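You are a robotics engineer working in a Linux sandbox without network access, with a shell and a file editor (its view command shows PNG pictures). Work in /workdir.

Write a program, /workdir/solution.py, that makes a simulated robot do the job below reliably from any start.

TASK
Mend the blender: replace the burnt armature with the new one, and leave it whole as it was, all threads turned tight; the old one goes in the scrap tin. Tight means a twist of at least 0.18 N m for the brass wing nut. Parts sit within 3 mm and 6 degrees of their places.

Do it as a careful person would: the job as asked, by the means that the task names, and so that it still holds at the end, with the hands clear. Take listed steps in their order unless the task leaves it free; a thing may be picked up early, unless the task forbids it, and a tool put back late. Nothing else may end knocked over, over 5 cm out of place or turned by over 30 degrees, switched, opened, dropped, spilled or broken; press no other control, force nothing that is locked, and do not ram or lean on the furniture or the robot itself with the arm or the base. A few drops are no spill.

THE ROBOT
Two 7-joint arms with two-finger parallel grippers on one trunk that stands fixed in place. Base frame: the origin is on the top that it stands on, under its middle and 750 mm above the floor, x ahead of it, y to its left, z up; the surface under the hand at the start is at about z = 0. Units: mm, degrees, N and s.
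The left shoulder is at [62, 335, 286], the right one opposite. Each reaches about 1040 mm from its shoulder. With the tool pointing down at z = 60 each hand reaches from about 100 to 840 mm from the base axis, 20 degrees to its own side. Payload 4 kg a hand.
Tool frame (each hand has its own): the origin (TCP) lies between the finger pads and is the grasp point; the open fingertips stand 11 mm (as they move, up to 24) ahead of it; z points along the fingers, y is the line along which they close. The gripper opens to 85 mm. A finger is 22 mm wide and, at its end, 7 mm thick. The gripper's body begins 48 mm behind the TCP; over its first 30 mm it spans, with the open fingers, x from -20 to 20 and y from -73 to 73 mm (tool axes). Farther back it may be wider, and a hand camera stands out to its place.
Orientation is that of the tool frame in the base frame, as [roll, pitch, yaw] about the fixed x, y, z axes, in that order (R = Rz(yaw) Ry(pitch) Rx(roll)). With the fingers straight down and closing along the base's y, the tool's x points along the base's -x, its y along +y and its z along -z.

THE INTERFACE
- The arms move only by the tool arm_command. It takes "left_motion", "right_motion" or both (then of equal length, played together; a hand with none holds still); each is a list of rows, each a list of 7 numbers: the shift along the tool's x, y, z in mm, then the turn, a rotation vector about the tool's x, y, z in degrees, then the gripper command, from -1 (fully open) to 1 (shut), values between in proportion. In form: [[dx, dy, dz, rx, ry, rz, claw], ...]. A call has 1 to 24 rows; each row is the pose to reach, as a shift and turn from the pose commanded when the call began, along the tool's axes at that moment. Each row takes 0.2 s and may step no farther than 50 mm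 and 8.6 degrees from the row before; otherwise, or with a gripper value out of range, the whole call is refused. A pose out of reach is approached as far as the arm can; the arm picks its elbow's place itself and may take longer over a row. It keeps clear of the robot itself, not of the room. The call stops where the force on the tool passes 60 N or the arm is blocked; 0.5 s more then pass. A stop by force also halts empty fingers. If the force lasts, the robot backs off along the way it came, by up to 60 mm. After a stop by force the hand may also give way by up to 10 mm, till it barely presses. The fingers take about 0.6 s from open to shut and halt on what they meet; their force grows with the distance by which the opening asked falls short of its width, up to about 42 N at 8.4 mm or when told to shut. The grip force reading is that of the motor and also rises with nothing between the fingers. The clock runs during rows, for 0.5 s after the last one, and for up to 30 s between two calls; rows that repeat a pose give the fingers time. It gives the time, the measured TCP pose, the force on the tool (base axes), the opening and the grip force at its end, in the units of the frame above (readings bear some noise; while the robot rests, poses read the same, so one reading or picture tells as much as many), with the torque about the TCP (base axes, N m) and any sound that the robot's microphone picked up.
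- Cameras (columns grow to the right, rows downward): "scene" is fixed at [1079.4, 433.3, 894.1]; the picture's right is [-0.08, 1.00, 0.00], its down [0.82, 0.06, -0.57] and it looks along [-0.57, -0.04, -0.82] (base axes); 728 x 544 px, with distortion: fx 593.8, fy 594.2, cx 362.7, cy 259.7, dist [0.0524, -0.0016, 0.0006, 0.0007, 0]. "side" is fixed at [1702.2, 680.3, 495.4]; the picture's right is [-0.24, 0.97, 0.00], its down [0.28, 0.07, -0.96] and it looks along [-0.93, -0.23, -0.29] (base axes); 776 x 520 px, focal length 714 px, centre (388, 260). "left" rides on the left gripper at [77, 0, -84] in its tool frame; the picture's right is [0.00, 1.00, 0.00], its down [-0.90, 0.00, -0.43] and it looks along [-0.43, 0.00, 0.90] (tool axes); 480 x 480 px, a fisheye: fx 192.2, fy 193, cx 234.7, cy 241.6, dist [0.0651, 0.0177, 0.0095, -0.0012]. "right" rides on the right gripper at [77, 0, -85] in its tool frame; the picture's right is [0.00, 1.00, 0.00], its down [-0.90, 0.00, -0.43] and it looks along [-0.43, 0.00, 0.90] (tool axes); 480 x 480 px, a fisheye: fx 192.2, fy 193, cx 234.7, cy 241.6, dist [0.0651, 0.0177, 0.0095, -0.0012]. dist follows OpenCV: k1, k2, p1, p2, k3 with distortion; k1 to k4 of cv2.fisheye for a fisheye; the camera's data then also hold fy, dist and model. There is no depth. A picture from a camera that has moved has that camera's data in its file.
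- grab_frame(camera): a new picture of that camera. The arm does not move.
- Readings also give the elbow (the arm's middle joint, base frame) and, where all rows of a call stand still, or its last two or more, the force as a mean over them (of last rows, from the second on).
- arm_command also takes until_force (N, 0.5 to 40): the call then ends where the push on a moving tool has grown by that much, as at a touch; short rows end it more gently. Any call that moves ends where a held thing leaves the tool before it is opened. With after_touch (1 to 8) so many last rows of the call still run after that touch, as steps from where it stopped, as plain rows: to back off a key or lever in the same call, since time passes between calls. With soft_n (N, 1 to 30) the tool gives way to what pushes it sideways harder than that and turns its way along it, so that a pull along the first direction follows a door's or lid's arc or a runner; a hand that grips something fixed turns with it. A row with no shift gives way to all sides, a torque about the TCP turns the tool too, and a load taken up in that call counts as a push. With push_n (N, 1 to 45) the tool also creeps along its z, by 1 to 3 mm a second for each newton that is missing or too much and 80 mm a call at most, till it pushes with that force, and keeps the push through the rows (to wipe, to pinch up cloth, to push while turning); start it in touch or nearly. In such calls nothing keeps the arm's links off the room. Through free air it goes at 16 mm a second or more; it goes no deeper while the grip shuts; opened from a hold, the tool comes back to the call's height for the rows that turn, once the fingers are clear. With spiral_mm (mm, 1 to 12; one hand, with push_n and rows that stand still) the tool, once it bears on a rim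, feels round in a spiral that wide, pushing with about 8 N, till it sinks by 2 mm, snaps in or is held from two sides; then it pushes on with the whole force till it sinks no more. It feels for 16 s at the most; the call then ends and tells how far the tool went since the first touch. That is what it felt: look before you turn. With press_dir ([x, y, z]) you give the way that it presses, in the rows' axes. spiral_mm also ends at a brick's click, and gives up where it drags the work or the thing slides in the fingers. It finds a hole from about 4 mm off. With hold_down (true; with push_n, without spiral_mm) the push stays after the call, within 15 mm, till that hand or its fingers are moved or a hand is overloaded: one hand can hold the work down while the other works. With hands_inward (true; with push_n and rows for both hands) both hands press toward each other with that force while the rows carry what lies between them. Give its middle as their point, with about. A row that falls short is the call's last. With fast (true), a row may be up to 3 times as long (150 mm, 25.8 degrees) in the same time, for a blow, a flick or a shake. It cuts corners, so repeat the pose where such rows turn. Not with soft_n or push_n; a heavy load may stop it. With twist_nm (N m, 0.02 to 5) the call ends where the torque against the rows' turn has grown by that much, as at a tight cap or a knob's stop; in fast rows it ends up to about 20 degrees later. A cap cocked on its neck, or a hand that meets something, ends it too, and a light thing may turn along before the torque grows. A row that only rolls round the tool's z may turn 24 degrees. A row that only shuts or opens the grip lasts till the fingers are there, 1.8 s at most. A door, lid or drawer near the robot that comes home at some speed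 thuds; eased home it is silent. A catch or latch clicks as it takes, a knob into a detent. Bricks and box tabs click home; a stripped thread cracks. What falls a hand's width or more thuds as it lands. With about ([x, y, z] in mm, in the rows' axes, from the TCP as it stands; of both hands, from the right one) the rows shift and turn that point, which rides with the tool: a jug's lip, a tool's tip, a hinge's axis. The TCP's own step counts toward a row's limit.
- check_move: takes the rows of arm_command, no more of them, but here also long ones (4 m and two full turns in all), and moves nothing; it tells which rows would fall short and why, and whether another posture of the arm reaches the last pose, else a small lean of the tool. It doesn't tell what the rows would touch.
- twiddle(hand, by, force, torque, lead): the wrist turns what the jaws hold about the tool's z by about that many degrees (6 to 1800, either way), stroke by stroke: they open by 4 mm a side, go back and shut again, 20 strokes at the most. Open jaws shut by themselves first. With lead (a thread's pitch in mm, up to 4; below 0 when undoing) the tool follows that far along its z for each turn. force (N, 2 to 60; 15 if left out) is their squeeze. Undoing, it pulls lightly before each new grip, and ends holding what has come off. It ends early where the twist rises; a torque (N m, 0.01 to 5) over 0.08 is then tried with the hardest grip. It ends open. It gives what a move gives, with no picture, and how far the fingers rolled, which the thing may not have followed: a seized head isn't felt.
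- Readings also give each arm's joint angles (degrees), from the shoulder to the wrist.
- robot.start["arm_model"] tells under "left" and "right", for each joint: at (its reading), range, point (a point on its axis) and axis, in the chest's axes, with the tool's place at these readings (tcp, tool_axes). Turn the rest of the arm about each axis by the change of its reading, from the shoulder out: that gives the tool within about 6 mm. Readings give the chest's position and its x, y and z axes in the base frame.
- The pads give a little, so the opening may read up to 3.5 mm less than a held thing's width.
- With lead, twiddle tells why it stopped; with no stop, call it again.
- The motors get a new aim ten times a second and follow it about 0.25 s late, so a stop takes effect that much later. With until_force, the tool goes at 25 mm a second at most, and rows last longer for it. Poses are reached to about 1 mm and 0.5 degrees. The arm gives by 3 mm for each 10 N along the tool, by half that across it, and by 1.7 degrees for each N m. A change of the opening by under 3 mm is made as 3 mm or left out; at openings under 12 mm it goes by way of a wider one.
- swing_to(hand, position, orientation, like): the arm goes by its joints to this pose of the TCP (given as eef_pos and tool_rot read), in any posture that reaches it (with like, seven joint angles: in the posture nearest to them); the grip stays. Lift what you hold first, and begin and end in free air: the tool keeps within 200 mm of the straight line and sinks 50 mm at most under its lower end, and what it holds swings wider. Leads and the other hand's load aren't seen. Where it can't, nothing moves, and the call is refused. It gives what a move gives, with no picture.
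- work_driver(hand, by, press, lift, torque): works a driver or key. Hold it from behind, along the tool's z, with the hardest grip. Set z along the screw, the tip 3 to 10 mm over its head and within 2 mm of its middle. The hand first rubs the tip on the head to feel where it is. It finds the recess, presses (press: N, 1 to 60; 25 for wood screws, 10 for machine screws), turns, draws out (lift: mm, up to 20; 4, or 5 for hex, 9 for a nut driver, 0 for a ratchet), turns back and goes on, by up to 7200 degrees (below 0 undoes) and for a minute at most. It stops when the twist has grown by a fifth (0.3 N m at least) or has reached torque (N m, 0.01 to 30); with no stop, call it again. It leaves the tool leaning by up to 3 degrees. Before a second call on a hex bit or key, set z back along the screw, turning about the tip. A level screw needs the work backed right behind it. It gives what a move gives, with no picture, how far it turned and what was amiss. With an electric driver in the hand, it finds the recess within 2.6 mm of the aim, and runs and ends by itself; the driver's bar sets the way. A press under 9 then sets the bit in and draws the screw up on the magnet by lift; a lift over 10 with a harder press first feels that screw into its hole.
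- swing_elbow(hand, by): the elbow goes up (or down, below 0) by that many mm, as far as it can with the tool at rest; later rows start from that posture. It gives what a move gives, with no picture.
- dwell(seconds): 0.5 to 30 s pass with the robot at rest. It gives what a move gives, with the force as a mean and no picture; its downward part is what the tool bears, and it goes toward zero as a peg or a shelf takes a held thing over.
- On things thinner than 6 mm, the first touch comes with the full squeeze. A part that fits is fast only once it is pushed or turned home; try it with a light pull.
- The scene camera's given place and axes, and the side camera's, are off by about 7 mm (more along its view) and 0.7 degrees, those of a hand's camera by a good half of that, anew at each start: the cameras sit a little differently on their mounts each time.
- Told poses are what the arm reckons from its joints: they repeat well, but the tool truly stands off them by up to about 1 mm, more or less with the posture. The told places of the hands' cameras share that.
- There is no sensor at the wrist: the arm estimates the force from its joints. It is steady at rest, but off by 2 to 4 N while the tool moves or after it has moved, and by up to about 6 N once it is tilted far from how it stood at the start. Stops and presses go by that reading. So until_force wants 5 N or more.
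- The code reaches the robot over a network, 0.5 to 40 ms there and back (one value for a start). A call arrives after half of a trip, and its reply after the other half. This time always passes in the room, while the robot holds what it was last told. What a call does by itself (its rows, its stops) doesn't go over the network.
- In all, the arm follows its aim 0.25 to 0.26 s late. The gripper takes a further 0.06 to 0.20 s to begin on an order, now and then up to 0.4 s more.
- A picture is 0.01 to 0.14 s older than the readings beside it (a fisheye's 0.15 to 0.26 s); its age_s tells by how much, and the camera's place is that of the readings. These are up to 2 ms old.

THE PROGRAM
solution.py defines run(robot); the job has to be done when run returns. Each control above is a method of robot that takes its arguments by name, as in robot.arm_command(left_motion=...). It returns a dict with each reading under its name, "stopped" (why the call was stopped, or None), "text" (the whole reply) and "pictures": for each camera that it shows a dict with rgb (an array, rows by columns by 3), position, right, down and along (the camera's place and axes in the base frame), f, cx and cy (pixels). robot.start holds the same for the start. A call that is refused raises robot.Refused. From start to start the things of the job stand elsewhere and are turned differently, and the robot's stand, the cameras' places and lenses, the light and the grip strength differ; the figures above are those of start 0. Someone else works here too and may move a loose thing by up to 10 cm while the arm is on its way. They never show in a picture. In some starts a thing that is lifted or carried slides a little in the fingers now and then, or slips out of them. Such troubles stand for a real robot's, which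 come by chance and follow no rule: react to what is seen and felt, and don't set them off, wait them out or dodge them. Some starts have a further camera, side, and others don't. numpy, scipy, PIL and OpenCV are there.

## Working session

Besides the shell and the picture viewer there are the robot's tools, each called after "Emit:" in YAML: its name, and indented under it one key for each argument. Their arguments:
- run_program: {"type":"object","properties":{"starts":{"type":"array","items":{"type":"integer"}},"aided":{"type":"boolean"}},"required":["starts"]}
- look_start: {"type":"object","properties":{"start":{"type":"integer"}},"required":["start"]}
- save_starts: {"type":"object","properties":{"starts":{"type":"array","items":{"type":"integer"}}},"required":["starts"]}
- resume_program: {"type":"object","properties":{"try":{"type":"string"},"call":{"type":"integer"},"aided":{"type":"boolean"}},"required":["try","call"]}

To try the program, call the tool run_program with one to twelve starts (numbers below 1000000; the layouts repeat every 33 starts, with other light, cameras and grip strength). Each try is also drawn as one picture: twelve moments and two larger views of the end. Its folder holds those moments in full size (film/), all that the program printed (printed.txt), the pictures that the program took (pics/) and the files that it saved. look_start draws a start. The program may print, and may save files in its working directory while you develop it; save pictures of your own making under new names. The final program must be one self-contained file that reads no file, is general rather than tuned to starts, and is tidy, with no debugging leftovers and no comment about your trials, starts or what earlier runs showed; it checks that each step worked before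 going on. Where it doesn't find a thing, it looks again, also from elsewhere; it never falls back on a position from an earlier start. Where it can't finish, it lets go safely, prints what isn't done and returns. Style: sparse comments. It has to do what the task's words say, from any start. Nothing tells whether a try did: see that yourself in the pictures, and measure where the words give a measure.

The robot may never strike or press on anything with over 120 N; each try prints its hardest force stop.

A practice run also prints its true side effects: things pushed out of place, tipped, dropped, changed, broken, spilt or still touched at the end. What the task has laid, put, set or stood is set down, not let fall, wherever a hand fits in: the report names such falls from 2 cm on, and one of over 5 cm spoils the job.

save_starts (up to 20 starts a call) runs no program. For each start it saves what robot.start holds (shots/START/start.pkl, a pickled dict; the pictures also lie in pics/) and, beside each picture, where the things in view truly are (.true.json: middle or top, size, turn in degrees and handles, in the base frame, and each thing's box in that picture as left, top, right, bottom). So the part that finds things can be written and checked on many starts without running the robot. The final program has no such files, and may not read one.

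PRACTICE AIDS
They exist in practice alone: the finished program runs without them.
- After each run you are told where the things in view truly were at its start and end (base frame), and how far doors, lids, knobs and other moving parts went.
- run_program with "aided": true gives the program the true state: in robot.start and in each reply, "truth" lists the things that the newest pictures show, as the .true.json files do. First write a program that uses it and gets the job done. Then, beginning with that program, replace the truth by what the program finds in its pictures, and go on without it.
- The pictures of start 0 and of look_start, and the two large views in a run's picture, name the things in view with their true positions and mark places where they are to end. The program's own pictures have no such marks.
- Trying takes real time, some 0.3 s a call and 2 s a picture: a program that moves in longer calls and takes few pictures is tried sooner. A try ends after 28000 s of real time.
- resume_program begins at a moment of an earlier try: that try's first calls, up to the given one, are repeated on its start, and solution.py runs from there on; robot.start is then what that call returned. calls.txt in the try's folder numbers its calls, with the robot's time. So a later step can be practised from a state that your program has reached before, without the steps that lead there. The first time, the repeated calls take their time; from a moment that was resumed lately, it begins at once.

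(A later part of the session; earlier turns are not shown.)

```bash
cd /workdir && sed -n 420,880p dev/main.py
```

```text
    fit = least_squares(misfit, np.r_[motor.place[:2], motor.yaw, mount], loss='soft_l1', f_scale=0.5)
    spread = np.median(np.abs(fit.fun[:-6])) if len(marks) >= 5 else np.inf
    return Sighting(spread, at_height(fit.x, 0), fit.x[2]), fit.x[3:]


class Bench:
    """A map round the motor: where the wood is bare and how high the leaflet stands."""

    def __init__(self, centre, views):
        self.cells = grid(centre, 110, CELL)
        wooden = np.max([np.prod(view.sample(wood, self.cells), 0) for view in views], 0) > 0.5
        patches = ndimage.label(ndimage.binary_opening(wooden, iterations=3))[0]
        self.bare = patches == 1 + np.bincount(patches.ravel(), minlength=2)[1:].argmax()
        self.top = ndimage.binary_dilation(ndimage.binary_closing(self.bare, iterations=14), iterations=8)
        leaflet = best(views.match(LEAFLET, centre + 290 * heading(yaw + 90), yaw + np.arange(-20, 21, 10), 130, 10)
                       for yaw in range(0, 360, 45))
        for reach in (50, 15):
            leaflet = views.match(LEAFLET, leaflet.place, leaflet.yaw + np.arange(-12, 13, 2), reach, reach / 8)
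        x, y, _ = np.moveaxis((self.cells - leaflet.place) @ turn(leaflet.yaw), -1, 0)
        self.ground = np.interp(y, (-100, 100), (0, 280)) * (abs(x) < 215) * (y < 105) * (leaflet.score > 0.55)
        self.canopy = widened(self.ground, 25)

    def read(self, layer, points):
        index = np.clip(np.int32(np.round((points - self.cells[0, 0]) / CELL)), 0, len(layer) - 1)
        return layer[index[..., 1], index[..., 0]]

    def heights(self, solids):
        heights = self.ground.copy()
        for points in solids:
            footprint = np.zeros(heights.shape, 'u1')
            outline = np.int32((points - self.cells[0, 0])[:, :2] / CELL * 16)
            cv2.fillConvexPoly(footprint, cv2.convexHull(outline), 1, shift=4)
            heights = np.maximum(heights, footprint * float(points[:, 2].max()))
        return heights

    def clearance(self, heights, tcp, axes, opening):
        points = tcp + underside(opening) @ axes.T
        below = self.read(heights, points)
        return np.min(points[:, 2] - below - 3 * (below > 1))


def widened(heights, by):
    return ndimage.maximum_filter(heights, footprint=apart(grid(UPRIGHT, by // CELL, CELL), UPRIGHT) <= by + 1)


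Aim = namedtuple('Aim', 'at yaw lean opening')


class Arm:
    """The left arm, led by poses in the base frame; the yaw runs on unwrapped, like the wrist."""

    def __init__(self, robot):
        self.robot, self.reply = robot, robot.start
        self.commanded_axes = self.axes
        self.aim = Aim(self.position, self.read('tool_rot')[2] + 180, UPRIGHT, 85)
        self.first_middle = self.aim.yaw + self.read('joint angles')[6]
        self.load = None
        self.adrift = True

    def read(self, name):
        return np.array(self.reply['left_' + name], float)

    @property
    def position(self):
        return self.read('eef_pos')

    @property
    def axes(self):
        return Rotation.from_euler('xyz', self.read('tool_rot'), degrees=True).as_matrix()

    def middle(self, place):
        """The yaw at which the wrist is in the middle of its range over that place."""
        return nearest(bearing(SHOULDER - place), self.first_middle, 360)

    @staticmethod
    def leg(start, step=25, spin=8, hold=0, **changes):
        end = start._replace(**changes)
        swing = abs(end.yaw - start.yaw) + np.linalg.norm(end.lean - start.lean)
        count = max(1, int(np.ceil(max(np.linalg.norm(end.at - start.at) / step, swing / spin) - 1e-6)))
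        return [Aim(*(a + (b - a) * k / count for a, b in zip(start[:3], end[:3])), end.opening)
                for k in range(1, count + 1)] + [end] * hold

    def go(self, until_force=None, twist_nm=None, **leg):
        return self.play([leg], until_force=until_force, twist_nm=twist_nm)

    def path(self, legs):
        aims = [self.aim]
        for leg in legs:
            aims += self.leg(aims[-1], **leg)
        return aims[1:]

    def rows(self, aims):
        inverse = self.commanded_axes.T
        return [np.r_[inverse @ (aim.at - self.aim.at),
                      Rotation.from_matrix(inverse @ tool_axes(aim.yaw, aim.lean)).as_rotvec(degrees=True),
                      1 - 2 * aim.opening / 85].tolist() for aim in aims]

    def reaches(self, legs):
        aims = self.path([dict(leg, step=150, spin=30) for leg in legs])
        return 'fall short' not in self.robot.check_move(left_motion=self.rows(aims))['text']

    def play(self, legs, **limits):
        """Runs the legs; False if the arm was stopped or fell short."""
        aims = self.path(legs)
        limits = {name: limit for name, limit in limits.items() if limit}
        return all(self.send(aims[i:i + 24], limits) for i in range(0, len(aims), 24))

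    def send(self, aims, limits):
        start = self.aim
        self.reply = self.robot.arm_command(left_motion=self.rows(aims), **limits)
        self.aim = end = aims[-1]
        self.commanded_axes = tool_axes(end.yaw, end.lean)
        stopped = self.reply['stopped']
        short = 'out of reach' in self.reply['text']
        self.adrift = self.adrift or bool(stopped) or short
        arrived = not stopped and not (short and np.linalg.norm(self.position - end.at) > 2)
        if stopped and "row's line" in stopped:
            way = end.at - start.at
            self.aim = end._replace(at=start.at + way * (way @ (self.position - start.at)) / (way @ way + 1e-9))
        elif not arrived:
            self.commanded_axes = self.axes
            yaw = nearest(bearing(-self.axes[:, 0]), (start.yaw + end.yaw) / 2, 360)
            lean = Rotation.from_matrix(self.axes @ tool_axes(yaw).T).as_rotvec(degrees=True)
            self.aim = Aim(self.position, yaw, lean if np.linalg.norm(lean - end.lean) > 1.5 else end.lean, end.opening)
        if self.load and (self.read('grasp_force') < 3 or self.read('opening') < 2 or 'left the tool' in (stopped or '')):
            self.load = None
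            raise Slipped('a part has slipped out of the fingers')
        return arrived

    def settle(self):
        """After a stop the commanded pose is known only roughly; this makes it exact again."""
        if not self.adrift:
            return
        axes = tool_axes(self.aim.yaw, self.aim.lean)
        try:
            self.reply = self.robot.swing_to(
                hand='left', position=self.aim.at.tolist(), like=self.read('joint angles').tolist(),
                orientation=Rotation.from_matrix(axes).as_euler('xyz', degrees=True).tolist())
        except self.robot.Refused:
            return
        self.commanded_axes, self.adrift = axes, False

    def raise_elbow(self):
        try:
            self.reply = self.robot.swing_elbow(hand='left', by=200)
        except self.robot.Refused:
            return
        self.adrift = True

    def twist(self):
        return self.read('wrist_torque')[2]


class Repair:
    def __init__(self, robot):
        self.robot, self.arm = robot, Arm(robot)
        self.mount = np.zeros(6)
        self.motor = self.tin = self.block = self.bench = self.survey = None
        self.nuts = [Part('first wing nut', NUT, NUT_RESTS, STUD_X), Part('second wing nut', NUT, NUT_RESTS, -STUD_X)]
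        self.covers = [Part('jar coupler', COUPLER, COUPLER_RESTS), Part('water slinger', SLINGER, SLINGER_RESTS),
                       *self.nuts, Part('top bracket', BRACKET, BRACKET_RESTS), Part('cooling fan', FAN, FAN_RESTS)]
        self.burnt, self.new = Part('burnt armature', ARMATURE), Part('new armature', ARMATURE)
        self.obstacles = {}
        self.offsets = []  # where along the tool's x the parts are seen as they come off the motor

    def steps(self):
        return ([('find the motor', self.find_motor, ()), ('find the tin', self.find_tin, ()),
                 ('find the new armature', self.find_spare, ())]
                + [('take off the ' + part.name, self.take_off, (part,)) for part in self.covers]
                + [('put the burnt armature in the tin', self.take_off, (self.burnt,))]
                + [('fit the ' + part.name, self.put_on, (part,)) for part in [self.new] + self.covers[::-1]])

    # Looking

    def look(self):
        arm = self.arm
        arm.settle()
        arm.go(hold=1)
        view = View(self.robot.grab_frame(camera='left')['pictures']['left'], self.mount)
        y, z = arm.read('opening') / 2, fingertip(arm.read('opening'))
        finger = (box((-12.5, 12.5), (y - 1, y + 9.5), (z + 1, z - 40)),
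                  np.r_[box((-12.5, 12.5), (y, y + 13), (z - 3,)), box((-16, 16), (y, y + 22), (z - 40,))],
                  np.r_[box((-16, 16), (y, y + 26), (z - 32,)), box((-22, 22), (0, 75), (-48, -78))])
        in_the_way = [piece * [1, side, 1] for piece in finger for side in (-1, 1)]
        if arm.load and arm.load.kind is ARMATURE:
            in_the_way.append(drum(23, 50, 110))
        for piece in in_the_way:
            view.hide(arm.position + piece @ arm.axes.T)
        return view

    def viewpoint(self, place, yaw, z):
        """The point over the place at height z, or as much higher as the things around demand."""
        if self.bench:
            heights = widened(self.heights(), 15)
            while self.bench.clearance(heights, self.above(place, z), tool_axes(yaw), self.arm.aim.opening) < 4:
                z += 5
        return self.above(place, z)

    def look_from(self, place, yaw, z):
        point = self.viewpoint(place, yaw, z)
        self.travel(point, yaw, point[2])
        return self.look()

    def look_round(self, place, z, aside=0):
        """Views from four sides, beginning with the nearest yaw; a side that is blocked is left out."""
        middle = self.arm.middle(place)
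        first = nearest(self.motor.yaw, middle + 135, 90)
        yaws = np.clip(first - np.arange(4) * 90, middle - 142, middle + 142)
        sides = [(place - aside * heading(yaw), yaw, z) for yaw in (yaws if self.arm.aim.yaw > middle else yaws[::-1])]
        return Views(self.look_from(*side) for side in sides if self.viewpoint(*side)[2] <= SURVEY_Z)

    def mask(self, views, sought):
        for view, solid in product(views, self.solids(sought, self.burnt)):
            view.hide(solid)

    def find_motor(self):
        self.rest_right_hand()
        home = self.arm.position
        pictures = self.robot.start['pictures'].values()
        for sweep in (0, 30, -30, None):
            found = [one for picture in pictures for one in motor_candidates(View(picture))]
            tried = []
            for one in sorted(found, key=lambda one: -one.score):
                if one.score > 0.03 and all(apart(one.place, other) > 60 for other in tried):
                    tried.append(one.place)
                    if self.measure_motor(one):
                        return
            if sweep is not None:
                place = SHOULDER + 520 * heading(bearing(home - SHOULDER) + sweep)
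                self.travel(place, self.arm.middle(place), SURVEY_Z)
                pictures = [self.look().picture, self.robot.grab_frame(camera='scene')['pictures']['scene']]
        raise Stuck('the motor is nowhere to be seen')

    def measure_motor(self, guess):
        """Fits the motor's pose from all sides, and the first time the hand camera's mount with it."""
        first = self.bench is None
        self.travel(guess.place, self.arm.middle(guess.place) + 90, SURVEY_Z)
        if first:
            self.arm.raise_elbow()
        rough = self.look().locate(PLATE, guess.place, 120, 1.5)
        if rough.score < 0.5:
            return False
        self.motor = rough._replace(yaw=nearest(rough.yaw, self.arm.middle(rough.place) if first else guess.yaw, 180))
        high = self.look_round(rough.place, SURVEY_Z)
        plates = [view.locate(PLATE, rough.place, 30, 1) for view in high]
        marks = [(view, point, view.pixels(one.place + turn(nearest(one.yaw, self.motor.yaw, 180)) @ point))
                 for view, one in zip(high, plates) for point in BOLTS]
        trust = 1 if first else 100
        motor, mount = adjust(marks, self.motor, self.mount, trust)
        views = list(high)
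        for reach in (7, 5, 3):
            for view in views:
                view.mount = mount
            marks = [mark for view in views for mark in motor_marks(view, motor, reach, self.nuts if first else ())]
            motor, mount = adjust(marks, motor, self.mount, trust)
            if motor.score > 0.7:
                return False
            if len(views) == len(high):
                views += self.look_round(motor.place, self.carry_height() - 10 * first)
        self.motor, self.mount = motor, mount
        self.survey, self.bench = high, Bench(motor.place, high)
        return True

    def check_motor(self):
        """Whether the motor still stands where it was measured; if not, it is measured anew."""
        view = self.look()
        errors = [np.linalg.norm(view.pixels(self.on_motor(*point)) - pixel)
                  for _, point, pixel in motor_marks(view, self.motor, 5)]
        per_mm = view.picture['f'] / view.camera()[0][2]
        if len(errors) >= 2 and np.median(errors) < 1.5 * per_mm:
            return True
        if not any(self.measure_motor(self.motor) for _ in range(2)):
            raise Stuck('the motor has moved and is not to be seen')
        return False

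    def sightings(self, sought, looks, around, step, survey=()):
        """Likely places of a thing on the bench: in the survey, then from more and more places."""
        def views():
            yield from survey
            for side in (None, 0, 180, 90, 270):
                place = around if side is None else self.motor.place + 170 * heading(self.motor.yaw + side)
                yaw = self.arm.middle(place)
                pose = place + 60 * heading(yaw), yaw, max(self.carry_height(), 240)
                if self.viewpoint(*pose)[2] <= SURVEY_Z:
                    view = self.look_from(*pose)
                    self.mask([view], sought)
                    yield view

        tried = []
        for count, view in enumerate(views()):
            found = view.search(looks, around, 400 if survey or count else 240, step)
            for one in islice((one for one in found if self.bench.read(self.bench.top, one.place)), 3):
                if all(apart(one.place, other) > 15 for other in tried):
                    tried.append(one.place)
                    yield one

    def from_plate(self, place):
        return np.max(np.abs((place - self.motor.place) @ turn(self.motor.yaw))[:2] - (75, 55))

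    def find_tin(self):
        around, survey = (self.tin.place, ()) if self.tin else (self.motor.place, [self.survey])
        self.obstacles.pop('tin', None)
        for one in self.sightings(self.burnt, [TIN], around, 2, survey):
            if one.score > 0.58 and self.from_plate(one.place) > 0:
                self.tin = one
                self.obstacles['tin'] = one.place + slab(44, 44, 0, 82) @ turn(one.yaw).T
                self.obstacles[self.burnt] = one.place + drum(70, 100, 125)
                return
        raise Stuck('the scrap tin is nowhere to be seen')

    def find_spare(self):
        first = self.obstacles.pop('block', None) is None
        around = self.motor.place + BLOCK_FLOOR * UP if first else self.block
        for one in self.sightings(self.new, [ARMATURE.look], around, 1, [self.survey] if first else ()):
            if one.score > 0.45 and self.from_plate(one.place) > 0 and apart(one.place, SHOULDER) < 820:
                yaw = self.arm.middle(one.place)
                view = self.look_from(one.place + 40 * heading(yaw), yaw, HOVER_Z)
                close = view.locate(ARMATURE.look, one.place, 15, 0.5)
                if close.score > 0.6:
                    self.block = self.new.place = close.place
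                    self.new.yaw = self.motor.yaw
                    self.obstacles['block'] = at_height(self.block, 0) + drum(43, 0, 25)
                    return
        raise Stuck('the new armature is not to be seen in its block')

    def find(self, part):
        """Finds where a stray part is and how it rests."""
        kind, z = part.kind, 48 + max(2 * part.kind.radius, part.kind.height)
        self.arm.go(at=self.above(self.arm.aim.at, max(self.arm.aim.at[2], HOVER_Z), self.arm.aim.lean))
        self.arm.go(opening=85)
        for one in self.sightings(part, [rest.look for rest in part.rests], at_height(part.place, 0), 1):
            views = apart(one.place, SHOULDER) < 850 and self.look_round(one.place, z, 0.3 * z)
            if not views:
                continue
            self.mask(views, part)
            guesses = list(product(part.rests, (0, 8) if self.from_plate(one.place) < 12 else (0,)))
            seen = [views.locate(rest.look, at_height(one.place, floor), z / 4, 0.5) for rest, floor in guesses]
            rest, one = guesses[np.argmax([one.score for one in seen])][0], best(seen)
            if one.score > (0.33 if kind is NUT else 0.42):
                part.rest = rest if rest.tilt else kind
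                return part.note(one if rest.tilt else one._replace(yaw=one.yaw + 90))
        raise Stuck(f'the {part.name} is nowhere to be seen')

    def seen_in_hand(self, part, lead):
        """How far the held part is off along the tool's x."""
        view = self.look()
        foot = self.arm.position + part.kind.grip * self.arm.axes[:, 2]
        one = view.match(part.kind.look, foot, [self.arm.aim.yaw - lead * (part.kind is NUT)], 6, 0.2)
        return (one.place - foot) @ self.arm.axes[:, 0] if one.score > 0.4 else np.inf

    # Planning

    def on_motor(self, x, y, z):
        return self.motor.place + turn(self.motor.yaw) @ [x, y, z]

    def seat(self, part):
        return self.on_motor(part.offset, 0, part.kind.seat + part.kind.grip)

    def stroke(self):
        """The yaws between which the wrist turns a nut; at both, the fingers pass beside the shaft."""
        wanted = self.arm.middle(self.motor.place) - 90
        low = nearest(self.motor.yaw, wanted, 180)
        low += np.clip(wanted - low, -WING_LEAD, WING_LEAD)
        return low, low + 180

    def carry_height(self):
        return max(HOVER_Z, CARRY_Z + self.arm.load.kind.grip) if self.arm.load else HOVER_Z

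    def solids(self, *without):
        body = (slab(48, 42, 30, 92), slab(49, 15, 84, 140), drum(17, 140, 168))
        parts = [part for part in self.covers + [self.new] if part not in without and part.place is not None]
        return ([self.motor.place + piece @ turn(self.motor.yaw).T for piece in body]
                + [solid for key, solid in self.obstacles.items() if key not in without]
                + [part.place + part.outline(part.yaw) for part in parts])

    def heights(self, without=None, plate=13):
        return self.bench.heights(self.solids(without) + [self.motor.place + slab(75, 55, 0, plate) @ turn(self.motor.yaw).T])

    def free_spot(self, part, options):
        """A bare, roomy place near the motor, and the pose to set the part down in.

        Each option lists poses that all have to fit, as yaw and lean: to set it down, then to take it again.
        """
        arm, cells, heights = self.arm, self.bench.cells, self.heights(part)
        free = self.bench.bare & (heights < 1)
        room = ndimage.distance_transform_edt(free) * CELL - part.rest.radius
        stretch = apart(cells, SHOULDER)
        merit = np.minimum(room, 40) - 0.1 * apart(cells, self.motor.place) - 0.2 * np.maximum(stretch - 600, 0)
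        usable = (room > 8) & (stretch < 690) & (stretch > 280)
        spots = cells[usable][np.argsort(-merit[usable])][::3]
        for margin in (15, 5):
            wide = widened(heights, margin)
            for spot, poses in product(spots, options):
                yaw, lean = poses[0]
                if (abs(yaw - arm.middle(spot)) < 112
                        and self.bench.read(free, spot + part.outline(part.yaw + yaw - arm.aim.yaw)).all()
                        and all(self.fits(part.rest, spot, *pose, wide) for pose in poses)):
                    return spot, yaw, lean
        raise Stuck(f'there is no room on the bench for the {part.name}')

    def fits(self, rest, place, yaw, lean, heights):
        axes = tool_axes(yaw, lean)
        tcp = self.grip_point(rest, place, axes)
        if not (abs(yaw - self.arm.middle(place)) < 160 and in_reach(tcp + 45 * UP, axes)
                and self.bench.clearance(heights, tcp, axes, rest.opening) > -1):
            return False
        wrist = tcp - HAND_LENGTH * axes[:, 2]
        return not lean.any() or (bearing(wrist - SHOULDER) < OUTWARD
                                  and self.bench.read(heights, grid(wrist, 10, 10)).max() < wrist[2] - 50
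                                  and self.arm.reaches(self.route(tcp, yaw, lean)))

    @staticmethod
    def grip_point(kind, place, axes):
        dip = 11 * abs(axes[2, 0]) + (kind.opening / 2 + 7) * abs(axes[2, 1])
        reach = fingertip(kind.width)
        return place + UP * max(kind.grip - reach, dip + 1) - reach * axes[:, 2]

    def grips(self, part, period):
        """Yaws and leans to take the part with: first upright and with room to spare."""
        rest = part.rest
        yaws = part.yaw - WING_LEAD * (rest is NUT) + np.array(sorted(range(-720, 721, period), key=abs))
        yaws = yaws[abs(yaws - self.arm.middle(part.place)) < 180]
        home = bearing(SHOULDER - part.place)
        for plate in (13, 0):
            heights = self.heights(part, plate)
            for by, margin in ((0, 10), (0, 5), (8, 5), (16, 5), (0, 0), (8, 0), (16, 0), (25, 0), (35, 0)):
                wide = widened(heights, margin)
                for toward, yaw in product((0, 45, -45, 90, -90, 135, -135, 180) if by else (0,), yaws):
                    if self.fits(rest, part.place, yaw, leaning(home + toward, by), wide):
                        yield yaw, leaning(home + toward, by)

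    def plan_grip(self, part):
        return next(self.grips(part, 180 if part.rest.look.symmetry else 15), None)

    def plan_turn(self, part):
        """The yaw and lean of a grip from which a lying part can be turned toward upright."""
        rest, middle = part.rest, self.arm.middle(part.place)
        period = 360 if rest.tilt % 180 else part.kind.look.symmetry or 30
        heights = widened(self.heights(part), 5)
        yaws = nearest(part.yaw, middle, period) + np.array(sorted(range(-360, 361, period), key=abs))
        poses = ((yaw, leaning(yaw, rest.lean)) for yaw in yaws)
        return next((pose for pose in poses if self.fits(rest, part.place, *pose, heights)), None)

    # Moving

    def rest_right_hand(self):
        start = self.robot.start
        inverse = Rotation.from_euler('xyz', start['right_tool_rot'], degrees=True).inv()
        way = inverse.apply([0, min(0, -120 - start['right_eef_pos'][1]), 0])
        self.robot.arm_command(right_motion=[[*(way * k / 12).tolist(), 0, 0, 0, -1] for k in range(1, 13)])

    def route(self, end, yaw, lean):
        """The legs that lead up, across over everything on the bench and down to the end."""
        start = self.arm.aim
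        height = max(self.carry_height(), end[2])
        for aim in [start, *self.arm.leg(start, at=end, yaw=yaw, lean=lean)] if self.bench else ():
            spare = self.bench.clearance(self.bench.canopy, at_height(aim.at, 0), tool_axes(aim.yaw, aim.lean), aim.opening)
            height = max(height, self.carry_height() - HOVER_Z - spare)
        return [dict(at=self.above(start.at, max(height, start.at[2]), start.lean)),
                dict(at=self.above(end, height, lean), yaw=yaw, lean=lean), dict(at=end)]
```

```bash
cd /workdir && sed -n 880,1400p dev/main.py
```

```text
                dict(at=self.above(end, height, lean), yaw=yaw, lean=lean), dict(at=end)]

    def travel(self, place, yaw, z=None, lean=UPRIGHT):
        arm = self.arm
        end = at_height(place, self.carry_height() if z is None else z)
        on_the_spot = np.allclose(arm.aim.at, end) and np.array_equal(lean, arm.aim.lean) and not arm.adrift
        if on_the_spot and self.route(end, yaw, lean)[1]['at'][2] <= end[2] + 10 and arm.go(yaw=yaw, spin=22.5):
            return
        for _ in range(2):
            if arm.play(self.route(end, yaw, lean)):
                return
            if arm.reply['stopped']:
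                arm.go(hold=2)
                break
            arm.raise_elbow()
            arm.settle()
        raise Stuck('the arm does not get through')

    @staticmethod
    def above(point, z, lean=UPRIGHT):
        """The point at height z, shifted toward or away from the shoulder as far as the reach demands."""
        point = at_height(point, z)
        for _ in range(40):
            if not in_reach(point, tool_axes(0, lean)):
                point = point + np.sign(apart(point, SHOULDER) - 300) * 5 * heading(bearing(SHOULDER - point))
        return point

    def hover(self, part, yaw):
        """Brings the hand over the part's seat; yaw is a function, as the motor may have been turned."""
        for _ in range(3):
            self.travel(self.seat(part), yaw())
            if self.check_motor():
                return
        raise Stuck('the motor does not stay put')

    def holds(self, part):
        return abs(self.arm.read('opening') - part.kind.width) < 2.5 and self.arm.read('grasp_force') > 4

    def grip(self, part, squeeze=LIGHT):
        """The part has to rest on something, as the jaws give for a moment when the grip is eased."""
        self.arm.go(opening=max(part.kind.width - squeeze, 0))
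        return self.holds(part)

    def let_go(self, part, rise):
        self.arm.load = None
        self.arm.play([dict(opening=part.rest.opening), dict(at=self.arm.aim.at + rise * UP, step=12)])

    def touch(self, tcp):
        """Goes straight down until something is met; gives the height over where that was expected."""
        for force in (8, 10):
            self.arm.go(at=tcp - 5 * UP, step=3, until_force=force)
            if self.arm.position[2] < tcp[2] + 1.5:
                break
        return self.arm.position[2] - tcp[2]

    def park(self, part):
        """Sets the held part down on a place that it sees to be bare, the new armature in its block."""
        arm, kind = self.arm, part.kind
        options = [[(arm.aim.yaw + spin - back, UPRIGHT) for back in (0, 2 * WING_LEAD * (kind is NUT))]
                   for spin in (0, -90, 90, -180, 180)]
        for _ in range(4):
            spot, yaw = (self.block, self.arm.middle(self.block)) if part is self.new else self.free_spot(part, options)[:2]
            tcp = spot + kind.grip * UP
            part.yaw += yaw - arm.aim.yaw
            self.travel(tcp, yaw)
            if part is self.new or self.is_bare(spot, kind.radius):
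                if arm.go(at=tcp + 60 * UP) and arm.go(at=tcp + 20 * UP, step=5, until_force=12) and part.place is None:
                    self.offsets.append(self.seen_in_hand(part, WING_LEAD))
                if self.touch(tcp) < SLIDE:
                    part.place = spot
                    self.let_go(part, 35)
                    return
            self.obstacles[len(self.obstacles)] = spot + drum(kind.radius, 0, 30)
        raise Stuck(f'the {part.name} could not be set down')

    def is_bare(self, spot, radius):
        points = grid(spot, radius, 1)
        amount, clear = self.look().sample(wood, points)
        arm = self.arm
        ahead = ((points - spot) @ arm.axes[:, 0] > -8) & (apart(points, spot) < radius)
        return np.mean((amount * clear)[ahead]) > 0.8

    def approach(self, part, z):
        """Brings the upright hand over the part and looks; None if it isn't there or the hand doesn't fit."""
        pose = self.plan_grip(part)
        if not pose or pose[1].any():
            return None
        self.arm.go(opening=part.kind.opening)
        self.travel(part.place, pose[0], z)
        seen = self.look().locate(part.kind.look, part.place, 12, 0.25)
        return seen if seen.score > 0.55 else None

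    def pick(self, part):
        """Takes the part from the bench, and takes it anew until it sits true in the fingers."""
        arm, kind = self.arm, part.kind
        bias = np.clip(np.median([offset for offset in self.offsets if np.isfinite(offset)] or 0), -2.5, 2.5)
        for attempt in range(8):
            if arm.load:
                return
            near = part.place[2] + kind.grip + (48 if kind is ARMATURE else 35)
            seen = self.approach(part, near)
            if not seen:
                self.find_spare() if part is self.new else self.stand_up(part)
                continue
            moved = apart(seen.place, part.place) > 5
            turned = nearest(seen.yaw - part.yaw, 0, 180) if kind.look.symmetry else 0
            part.note(seen)
            if moved or abs(turned) > 12:
                continue
            tcp = part.place + bias * heading(arm.aim.yaw) + kind.grip * UP
            arm.go(at=at_height(tcp, near), yaw=arm.aim.yaw + turned, hold=1)
            arm.go(at=tcp, step=5, hold=1, until_force=12)
            if arm.position[2] > tcp[2] + 2 or not self.grip(part):
                self.let_go(part, near - arm.aim.at[2])
                continue
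            arm.load = part
            if kind is ARMATURE:
                arm.go(at=tcp + 45 * UP, step=4)
                return
            arm.go(at=tcp + 20 * UP, step=10)
            if abs(self.seen_in_hand(part, -WING_LEAD) - bias) < 2.2 + attempt / 2:
                return
            self.park(part)
        raise Stuck(f'the {part.name} could not be picked up')

    # Stray parts

    def retrieve(self, part):
        """Gets back a part that has left the fingers: from the motor into the hand, or else onto its foot."""
        fell = self.arm.position
        self.arm.go(opening=part.rest.opening, hold=5)
        if apart(fell, self.seat(part)) < 30 and self.lift_off(part):
            return True
        self.travel(self.motor.place, self.motor.yaw, 260)
        self.check_motor()
        if part is self.burnt:
            self.check_scrapped()
        elif part is self.new:
            self.find_spare()
        else:
            part.place = fell
            self.stand_up(part)
        return True

    def stand_up(self, part):
        """Finds the part, and moves and turns it grip by grip until the hand can take it upright."""
        for _ in range(9):
            self.find(part)
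            rest = part.rest
            turning = self.plan_turn(part) if rest.tilt else None
            pose = turning or self.plan_grip(part)
            if pose and not rest.tilt and not pose[1].any() and self.from_plate(part.place) > min(rest.radius, 24):
                return
            if not pose and rest.radius < 30:
                part.rest = rest._replace(opening=2 * rest.radius + 14)
                pose = next(self.grips(part, 15), None)
            if not pose:
                raise Stuck(f'the hand cannot get at the {part.name}')
            if self.seize(part, *pose):
                self.lay_down(part, bool(turning))
        raise Stuck(f'the {part.name} could not be stood up')

    def seize(self, part, yaw, lean):
        arm, rest = self.arm, part.rest
        tcp = self.grip_point(rest, part.place, tool_axes(yaw, lean))
        arm.go(opening=rest.opening)
        self.travel(tcp, yaw, tcp[2] + 45, lean)
        arm.settle()
        arm.go(at=tcp, step=4, hold=1, until_force=12)
        arm.go(opening=0)
        if arm.position[2] > tcp[2] + 10 or arm.read('opening') < 2.5:
            self.let_go(part, 45)
            return False
        arm.load = part
        arm.go(at=arm.aim.at + 45 * UP, step=6)
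        return True

    def lay_down(self, part, turning):
        """Sets a seized part down in the open: turned toward upright, or else handy for the grip that turns it."""
        arm, rest, middle = self.arm, part.rest, self.arm.middle(self.motor.place)
        options = []
        for yaw in middle + np.array([0, -30, 30, -60, 60, -90, 90, -120, 120]):
            again = nearest(part.yaw + yaw - arm.aim.yaw, middle, 360 if rest.tilt % 180 else 180)
            if turning:
                options.append([(yaw, leaning(yaw, min(rest.lean - rest.tilt, MAX_LEAN)))])
            elif abs(again - middle) < 125:
                options.append([(yaw, turn(yaw - arm.aim.yaw) @ arm.aim.lean), (again, leaning(again, rest.lean))])
        if turning:
            part.rest = rest = rest._replace(grip=0)
        spot, yaw, lean = self.free_spot(part, options)
        tcp = self.grip_point(rest._replace(grip=0), spot, tool_axes(yaw, lean))
        self.travel(tcp, yaw, tcp[2] + 65, lean)
        self.touch(tcp)
        part.place = spot
        self.let_go(part, 45)

    # Taking apart

    def take_off(self, part):
        get = self.lift_off
        for _ in range(6):
            try:
                if get(part):
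                    if self.arm.load:
                        self.scrap(part) if part is self.burnt else self.park(part)
                    return
            except Slipped:
                get = self.retrieve
        raise Stuck(f'the {part.name} does not come off')

    def lift_off(self, part):
        arm, part.rest = self.arm, part.kind
        arm.go(opening=part.kind.opening)
        self.hover(part, lambda: self.motor.yaw)
        if not (self.unscrew(part) if part.kind is NUT else self.pull_off(part)):
            self.let_go(part, HOVER_Z - arm.aim.at[2])
            return False
        arm.load = part
        arm.go(at=at_height(arm.aim.at, self.carry_height()), step=7)
        return True

    def pull_off(self, part):
        arm, seat = self.arm, self.seat(part)
        part.yaw = arm.aim.yaw
        arm.go(at=seat, step=5, hold=1, until_force=12)
        if arm.position[2] > seat[2] + 2:
            return False
        if part.kind is COUPLER and self.grip(part, FIRM):
            arm.go(at=seat + 24 * UP, step=2, hold=3)
            if arm.read('ft_force')[2] < -9:
                arm.go(at=seat, step=2)
                return False
            arm.go(at=seat + PUSH_FIT * UP, step=4)
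        return self.grip(part)

    def regrip(self, nut, yaw):
        """Lets go of the nut, turns the wrist back over its wings and takes it again."""
        at, over = self.seat(nut) + nut.lift * UP, self.seat(nut) + (THREAD + 17) * UP
        self.arm.play([dict(opening=NUT.opening), dict(at=over, lean=UPRIGHT, step=9, hold=1),
                       dict(yaw=yaw, spin=22.5, hold=1)])
        self.arm.go(at=at, step=5, hold=1, until_force=14)
        return self.arm.position[2] < at[2] + 2 and self.grip(nut, FIRM)

    def wings(self, nut):
        """The yaw of a nut's wings on its stud, or None if it isn't there."""
        self.arm.go(opening=NUT.opening)
        self.hover(nut, lambda: nearest(self.motor.yaw + 180 * (nut.offset > 0), self.arm.middle(self.motor.place), 360))
        seen = self.look().locate(FITTED_NUT, self.on_motor(nut.offset, 0, NUT.seat + nut.lift), 3, 0.25)
        return seen.yaw if seen.score > 0.2 else None

    def unscrew(self, nut):
        arm, yaw = self.arm, None
        for _ in range(24):
            low, high = self.stroke()
            if yaw is None:
                wings = self.wings(nut)
                if wings is None:
                    return False
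                yaw = nearest(wings + WING_LEAD, low + 70, 180)
            if not self.regrip(nut, yaw):
                yaw = None
                continue
            at, before = arm.aim.at, arm.position[2]
            gain = PITCH * (high - yaw) / 360
            pull = 4 if nut.lift > THREAD - 0.8 else gain
            turned = arm.go(at=at + pull * UP, yaw=high, spin=20, hold=1)
            nut.lift, nut.yaw = min(nut.lift + gain, THREAD), high - WING_LEAD
            if turned and arm.position[2] - before > 2.2:
                arm.go(at=at + gain * UP)
                return self.grip(nut)
            yaw = low if turned else None
        return False

    def scrap(self, part):
        """Leans the armature into a corner of the tin, which is too short for it to lie in."""
        arm = self.arm
        for _ in range(4):
            corner, yaw, lean, rest = self.plan_scrap(part)
            self.travel(rest - 10 * heading(corner), yaw, rest[2] + 85, lean)
            if self.tin_stands():
                arm.go(at=rest + 10 * UP - 5 * heading(corner), step=5, until_force=12)
                if self.tin_stands():
                    arm.go(at=at_height(arm.aim.at, rest[2] - 8), step=2, until_force=8)
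                    if arm.position[2] < rest[2] + 16:
                        arm.load = None
                        back = -tool_axes(yaw, lean)[:, 2]
                        arm.play([dict(opening=14), dict(opening=30, hold=2), dict(at=arm.aim.at + 60 * back, step=10)])
                        return self.check_scrapped()
            arm.go(at=at_height(arm.aim.at, rest[2] + 85), step=10)
            self.find_tin()
        raise Stuck('the burnt armature does not go into the tin')

    def plan_scrap(self, part):
        home = bearing(SHOULDER - self.tin.place)
        heights = widened(self.heights(part), 5)
        corners = [nearest(self.tin.yaw + 45 + 90 * k, home, 360) for k in range(4)]
        for corner in sorted(corners, key=lambda corner: abs(corner - home)):
            lean = leaning(corner, 32)
            yaw = nearest(corner + 45, self.arm.middle(self.tin.place), 90)
            axes = tool_axes(yaw, lean)
            rest = self.tin.place - 14 * heading(corner) + TIN_FLOOR * UP - ARMATURE.grip * axes[:, 2]
            if in_reach(rest + 85 * UP, axes) and self.bench.clearance(heights, rest, axes, ARMATURE.opening) > -15:
                return corner, yaw, lean, rest
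        raise Stuck('the hand cannot get at the tin')

    def tin_stands(self):
        seen = self.look().locate(TIN, self.tin.place, 25, 1)
        return seen.score > 0.4 and apart(seen.place, self.tin.place) < 9

    def check_scrapped(self):
        """The dark armature has to hide the middle of the tin's bright floor."""
        for yaw in self.arm.middle(self.tin.place) + np.array([0, 45]):
            view = self.look_from(self.tin.place + 85 * heading(yaw), yaw, HOVER_Z)
            floor = view.locate(TIN, self.tin.place, 15, 1).place + TIN_FLOOR * UP
            if view.sample(dark, grid(floor, 12, 1))[0].mean() > 0.3:
                return
        raise Stuck('the burnt armature is not in the tin')

    # Putting together

    def put_on(self, part):
        arm, kind, astray = self.arm, part.kind, False
        for _ in range(6):
            try:
                if astray:
                    self.retrieve(part)
                self.pick(part)
                held_at = arm.aim.yaw
                self.hover(part, lambda: self.stroke()[1] if kind is NUT else self.motor.yaw)
                part.yaw += arm.aim.yaw - held_at
                astray = self.holds(part) and self.insert(part, self.seat(part))
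                if not astray:
                    self.park(part)
                    continue
                part.place = arm.load = None
                if self.screw_down(part) if kind is NUT else self.press_home(part):
                    return
            except Slipped:
                astray = True
        raise Stuck(f'the {part.name} does not go on')

    def insert(self, part, seat):
        """Lowers the held part to its seat; where it lands on something, tries again a little aside."""
        arm, kind = self.arm, part.kind
        top, slack = (STUD_TOP, 2.2) if kind is NUT else (STATOR_TOP + 6, 5) if kind is ARMATURE else (SHAFT_TOP, 13)
        clear = seat[2] + top - kind.seat + 6
        seat = seat + THREAD * UP * (kind is NUT)
        nudges = [(0, 0)] + [(radius, angle) for radius in (1.3, 2.6) for angle in (0, 180, 90, 270)]
        for radius, angle in nudges:
            aim = seat + radius * heading(arm.aim.yaw + angle)
            arm.go(at=at_height(aim, clear), step=5, hold=1, until_force=12)
            for force in (9, 22, 22) if kind is COUPLER else (9, 12, 12):
                if force > 12:
                    self.grip(part, FIRM)
                arm.go(at=aim - UP * (force * 0.3 + 1.5), step=3, until_force=force)
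                if arm.position[2] < seat[2] + 1.2:
                    break
                aim = at_height(arm.position, seat[2]) if apart(arm.position, seat) < 4 else aim
            if arm.position[2] < seat[2] + slack:
                return self.holds(part)
            arm.go(at=at_height(arm.aim.at, max(clear, arm.position[2] + 4)), step=6)
            arm.settle()
        return False

    def screw_down(self, nut):
        """Turns the nut down its stud; True if it comes tight at the thread's end."""
        arm, tight = self.arm, False
        self.grip(nut, FIRM)
        arm.go(at=at_height(arm.aim.at, arm.position[2] - 3))
        for stroke in range(18):
            low, high = self.stroke()
            nut.lift = max(THREAD - stroke * PITCH / 2, 0)
            if stroke and not self.regrip(nut, high):
                wings = self.wings(nut)
                if wings is None or not self.regrip(nut, nearest(wings - WING_LEAD, high - 70, 180)):
                    break
            spin, limit = (15, 0.6) if nut.lift > 0.7 else (4, 0.45)
            for _ in range(12):
                lower = arm.aim.at - UP * PITCH * (arm.aim.yaw - low) / 360
                if tight or arm.go(at=lower, yaw=low, spin=spin, twist_nm=limit):
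                    break
                tight = self.tighten(low)
            if tight:
                break
        self.let_go(nut, HOVER_Z - arm.aim.at[2])
        return tight and nut.lift < 2.4

    def tighten(self, low):
        """Turns on in small steps while the twist grows; False if the nut still runs free."""
        twists = []
        while len(twists) < 16 and self.arm.aim.yaw > low - 35:
            self.arm.go(yaw=self.arm.aim.yaw - 3, spin=1.5)
            twists.append(self.arm.twist())
            if len(twists) >= 3 and np.mean(twists[-3:]) > TIGHT_NM - 0.04:
                return True
            if len(twists) >= 6 and np.mean(twists[-3:]) < 0.2:
                break
        return False

    def press_home(self, part):
        """Lets go and presses on the part's top with the fingertips; True if that is at its proper height."""
        arm, kind = self.arm, part.kind
        top = self.on_motor(0, 0, kind.seat + kind.height + PRESSING_REACH)
        self.let_go(part, top[2] + 18 - arm.aim.at[2])
        arm.go(at=top + 18 * UP)
        arm.settle()
        arm.go(opening=12 if kind.seat + kind.height < SHAFT_TOP else 0)
        proud = self.touch(top)
        if kind is COUPLER:
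            arm.go(at=top - 28 * UP, step=1.5, until_force=40)
            proud = arm.position[2] - top[2]
        arm.go(at=top + 8 * UP, step=6)
        return abs(proud) < 2.5

    def withdraw(self):
        """Sets down whatever is still held and takes the hand clear."""
        arm = self.arm
        if arm.load:
            with suppress(Stuck, Slipped, self.robot.Refused):
                self.park(arm.load)
        if arm.load:
            grip, arm.load = arm.load.kind.grip, None
            self.touch(at_height(arm.aim.at, grip))
        arm.go(opening=max(arm.aim.opening, min(float(arm.read('opening')) + 10, 85)))
        arm.go(at=self.above(arm.aim.at, max(arm.aim.at[2], 300), arm.aim.lean), step=15)


def run(robot):
    repair = Repair(robot)
    steps = repair.steps()
    try:
        while steps:
            _, step, arguments = steps[0]
            step(*arguments)
            steps.pop(0)
        print('The blender is mended.')
    except (Stuck, Slipped, robot.Refused) as trouble:
        print(f'Stopped: {trouble}. Not done: {"; ".join(name for name, _, _ in steps)}.')
    with suppress(robot.Refused):
        repair.withdraw()
```

```bash
cd /workdir; cat dev/build.sh; cat dev/x4.py; cat dev/ed.py; cat dev/lg.sh dev/evs.sh dev/dr.sh; ls dev; ls -d */ 
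```

```text
#!/bin/sh
# build.sh [extra.py]: solution.py = main.py + hooks (+ extra); build.sh clean: final file
cd /workdir/dev
if [ "$1" = clean ]; then cp main.py ../solution.py; else cat main.py hooks.py "$@" > ../solution.py; fi
python -m py_compile ../solution.py

import zlib
RNG=[None]; PLAN={}; LOST=set()
_send=Arm.send
def send(arm,aims,limits):
    if arm.load and PLAN.get('part') is arm.load:
        dur=0.2*len(aims)+0.5
        if PLAN['t']<dur:
            k=min(int(PLAN['t']/0.2),len(aims)); PLAN.clear()
            aims=aims[:k]+[a._replace(opening=a.opening+7) for a in (aims+[aims[-1]]*3)[k:k+3]]
            log('DROP',arm.load.name,STACK[-1].split()[0],aims[-2].at)
        else: PLAN['t']-=dur
    return _send(arm,aims,limits)
Arm.send=send
_steps=Repair.steps
def guard(s,f,a):
    part=a[0]
    if RNG[0] is None: RNG[0]=np.random.default_rng(zlib.crc32(s.robot.start['pictures']['left']['rgb'].tobytes()))
    if part.name in LOST: return
    PLAN.clear()
    if part.kind is not ARMATURE: PLAN.update(part=part,t=RNG[0].uniform(1,10.5))
    try: f(*a); log('RESULT ok',part.name)
    except (Stuck,Slipped,s.robot.Refused) as e:
        PLAN.clear(); LOST.add(part.name); s.withdraw(); s.arm.go(lean=UPRIGHT); s.look()
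        log('RESULT FAILED',part.name,str(e),[(t['centre'],t['tilt']) for t in REC[-1]['truth'] or [] if part.name.split()[-1] in t['name']])
Repair.steps=lambda s:_steps(s)[:3]+[(n,guard,(s,f,a)) for n,f,a in _steps(s)[3:]]
_ft=Repair.find_tin
def ft(s):
    _ft(s)
    try: s.check_scrapped(); log('EMPTY TIN TAKEN AS FULL')
    except Stuck: pass
Repair.find_tin=ft
def edit(*pairs,file='/workdir/dev/main.py'):
    s=open(file).read()
    for a,b in pairs:
        assert s.count(a)==1,(s.count(a),a)
        s=s.replace(a,b)
    open(file,'w').write(s)
def func(name,new,file='/workdir/dev/main.py'):
    import re
    s=open(file).read()
    m=list(re.finditer(r'^( *)def %s\('%name,s,re.M)); assert len(m)==1,(name,len(m)); m=m[0]
    e=re.compile(r'\n+^ {0,%d}\S'%len(m[1]),re.M).search(s,m.end())
    open(file,'w').write(s[:m.start()]+new.strip('\n')+(s[e.start():] if e else '\n'))
#!/bin/sh
# lg.sh run 'from-regex' nlines
sed -n "/$2/,\$p" /workdir/runs/$1/log.txt | grep -v '^ *\[' | sed 's/  */ /g; s/\[ /[/g; s/ \]/]/g; s/arm_c //' | cut -c1-${4:-170} | head -$3
#!/bin/sh
# unusual events of a batch
for d in /workdir/runs/$1_start*; do echo "== ${d##*/}"; awk '/> (take_off|put_on)/{cur=$0; sub(/.*> /,"",cur)} /left the tool|heard|EXC|> find |> recover|check_motor +False|is_bare.*False|= (insert|screw_down|press_home|unscrew) False|tin_stands +False|Traceback/{l=$0; gsub(/ +/," ",l); sub(/F \[[^]]*\] Tz [^ ]*/,"",l); if (l !~ /find new arm/ || $1>80) print "  ("cur")" substr(l,1,120)}' $d/log.txt | head -${2:-8}; done
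#!/bin/sh
# one line for each deliberate drop
for d in /workdir/runs/$1_start*; do echo "== ${d##*/}"; awk '/DROP/{l=$0; gsub(/ +/," ",l); sub(/DROP /,"",l); gsub(/\.[0-9]?/,"",l); s=l} /FOUND/{l=$0; sub(/ \[.*/,"",l); n=split(l,a," "); t=$0; if(sub(/.*\], /,"",t)) sub(/\).*/,"",t); else t="?"; s=s" "(-a[n])((t==-a[n])?"":"/"t)} /check_motor +False/{s=s" MOVED"} /EMPTY TIN/{print} /RESULT/{l=$0; sub(/.*RESULT /,"",l); if(l~/^ok/) l="ok"; print s" => "l; s=""}' $d/log.txt | sed 's/water //g; s/wing //g; s/cooling //g; s/jar //g; s/top //g; s/\.0//g'; done
aided.py
base.py
build.sh
cal.pkl
data.py
dr.sh
drops.pkl
e1.py
e2.py
e3.py
ed.py
ev.py
evs.sh
hooks.py
lg.sh
main.py
main_v1.py
main_v2.py
main_v3.py
mont.py
o0.txt
replay.py
samples.pkl
surveys.pkl
t1.py
t10.py
t11.py
t12.py
t13.py
t14.py
t15.py
t16.py
t17.py
t18.py
t19.py
t2.py
t3.py
t30.py
t31.py
t32.py
t33.py
t34.py
t35.py
t4.py
t40.py
t41.py
t42.py
t43.py
t44.py
t5.py
t6.py
t7.py
t8.py
t9.py
vis.py
x1.py
x2.py
x3.py
x4.py
__pycache__/
dev/
pics/
runs/
shots/
start0/
```

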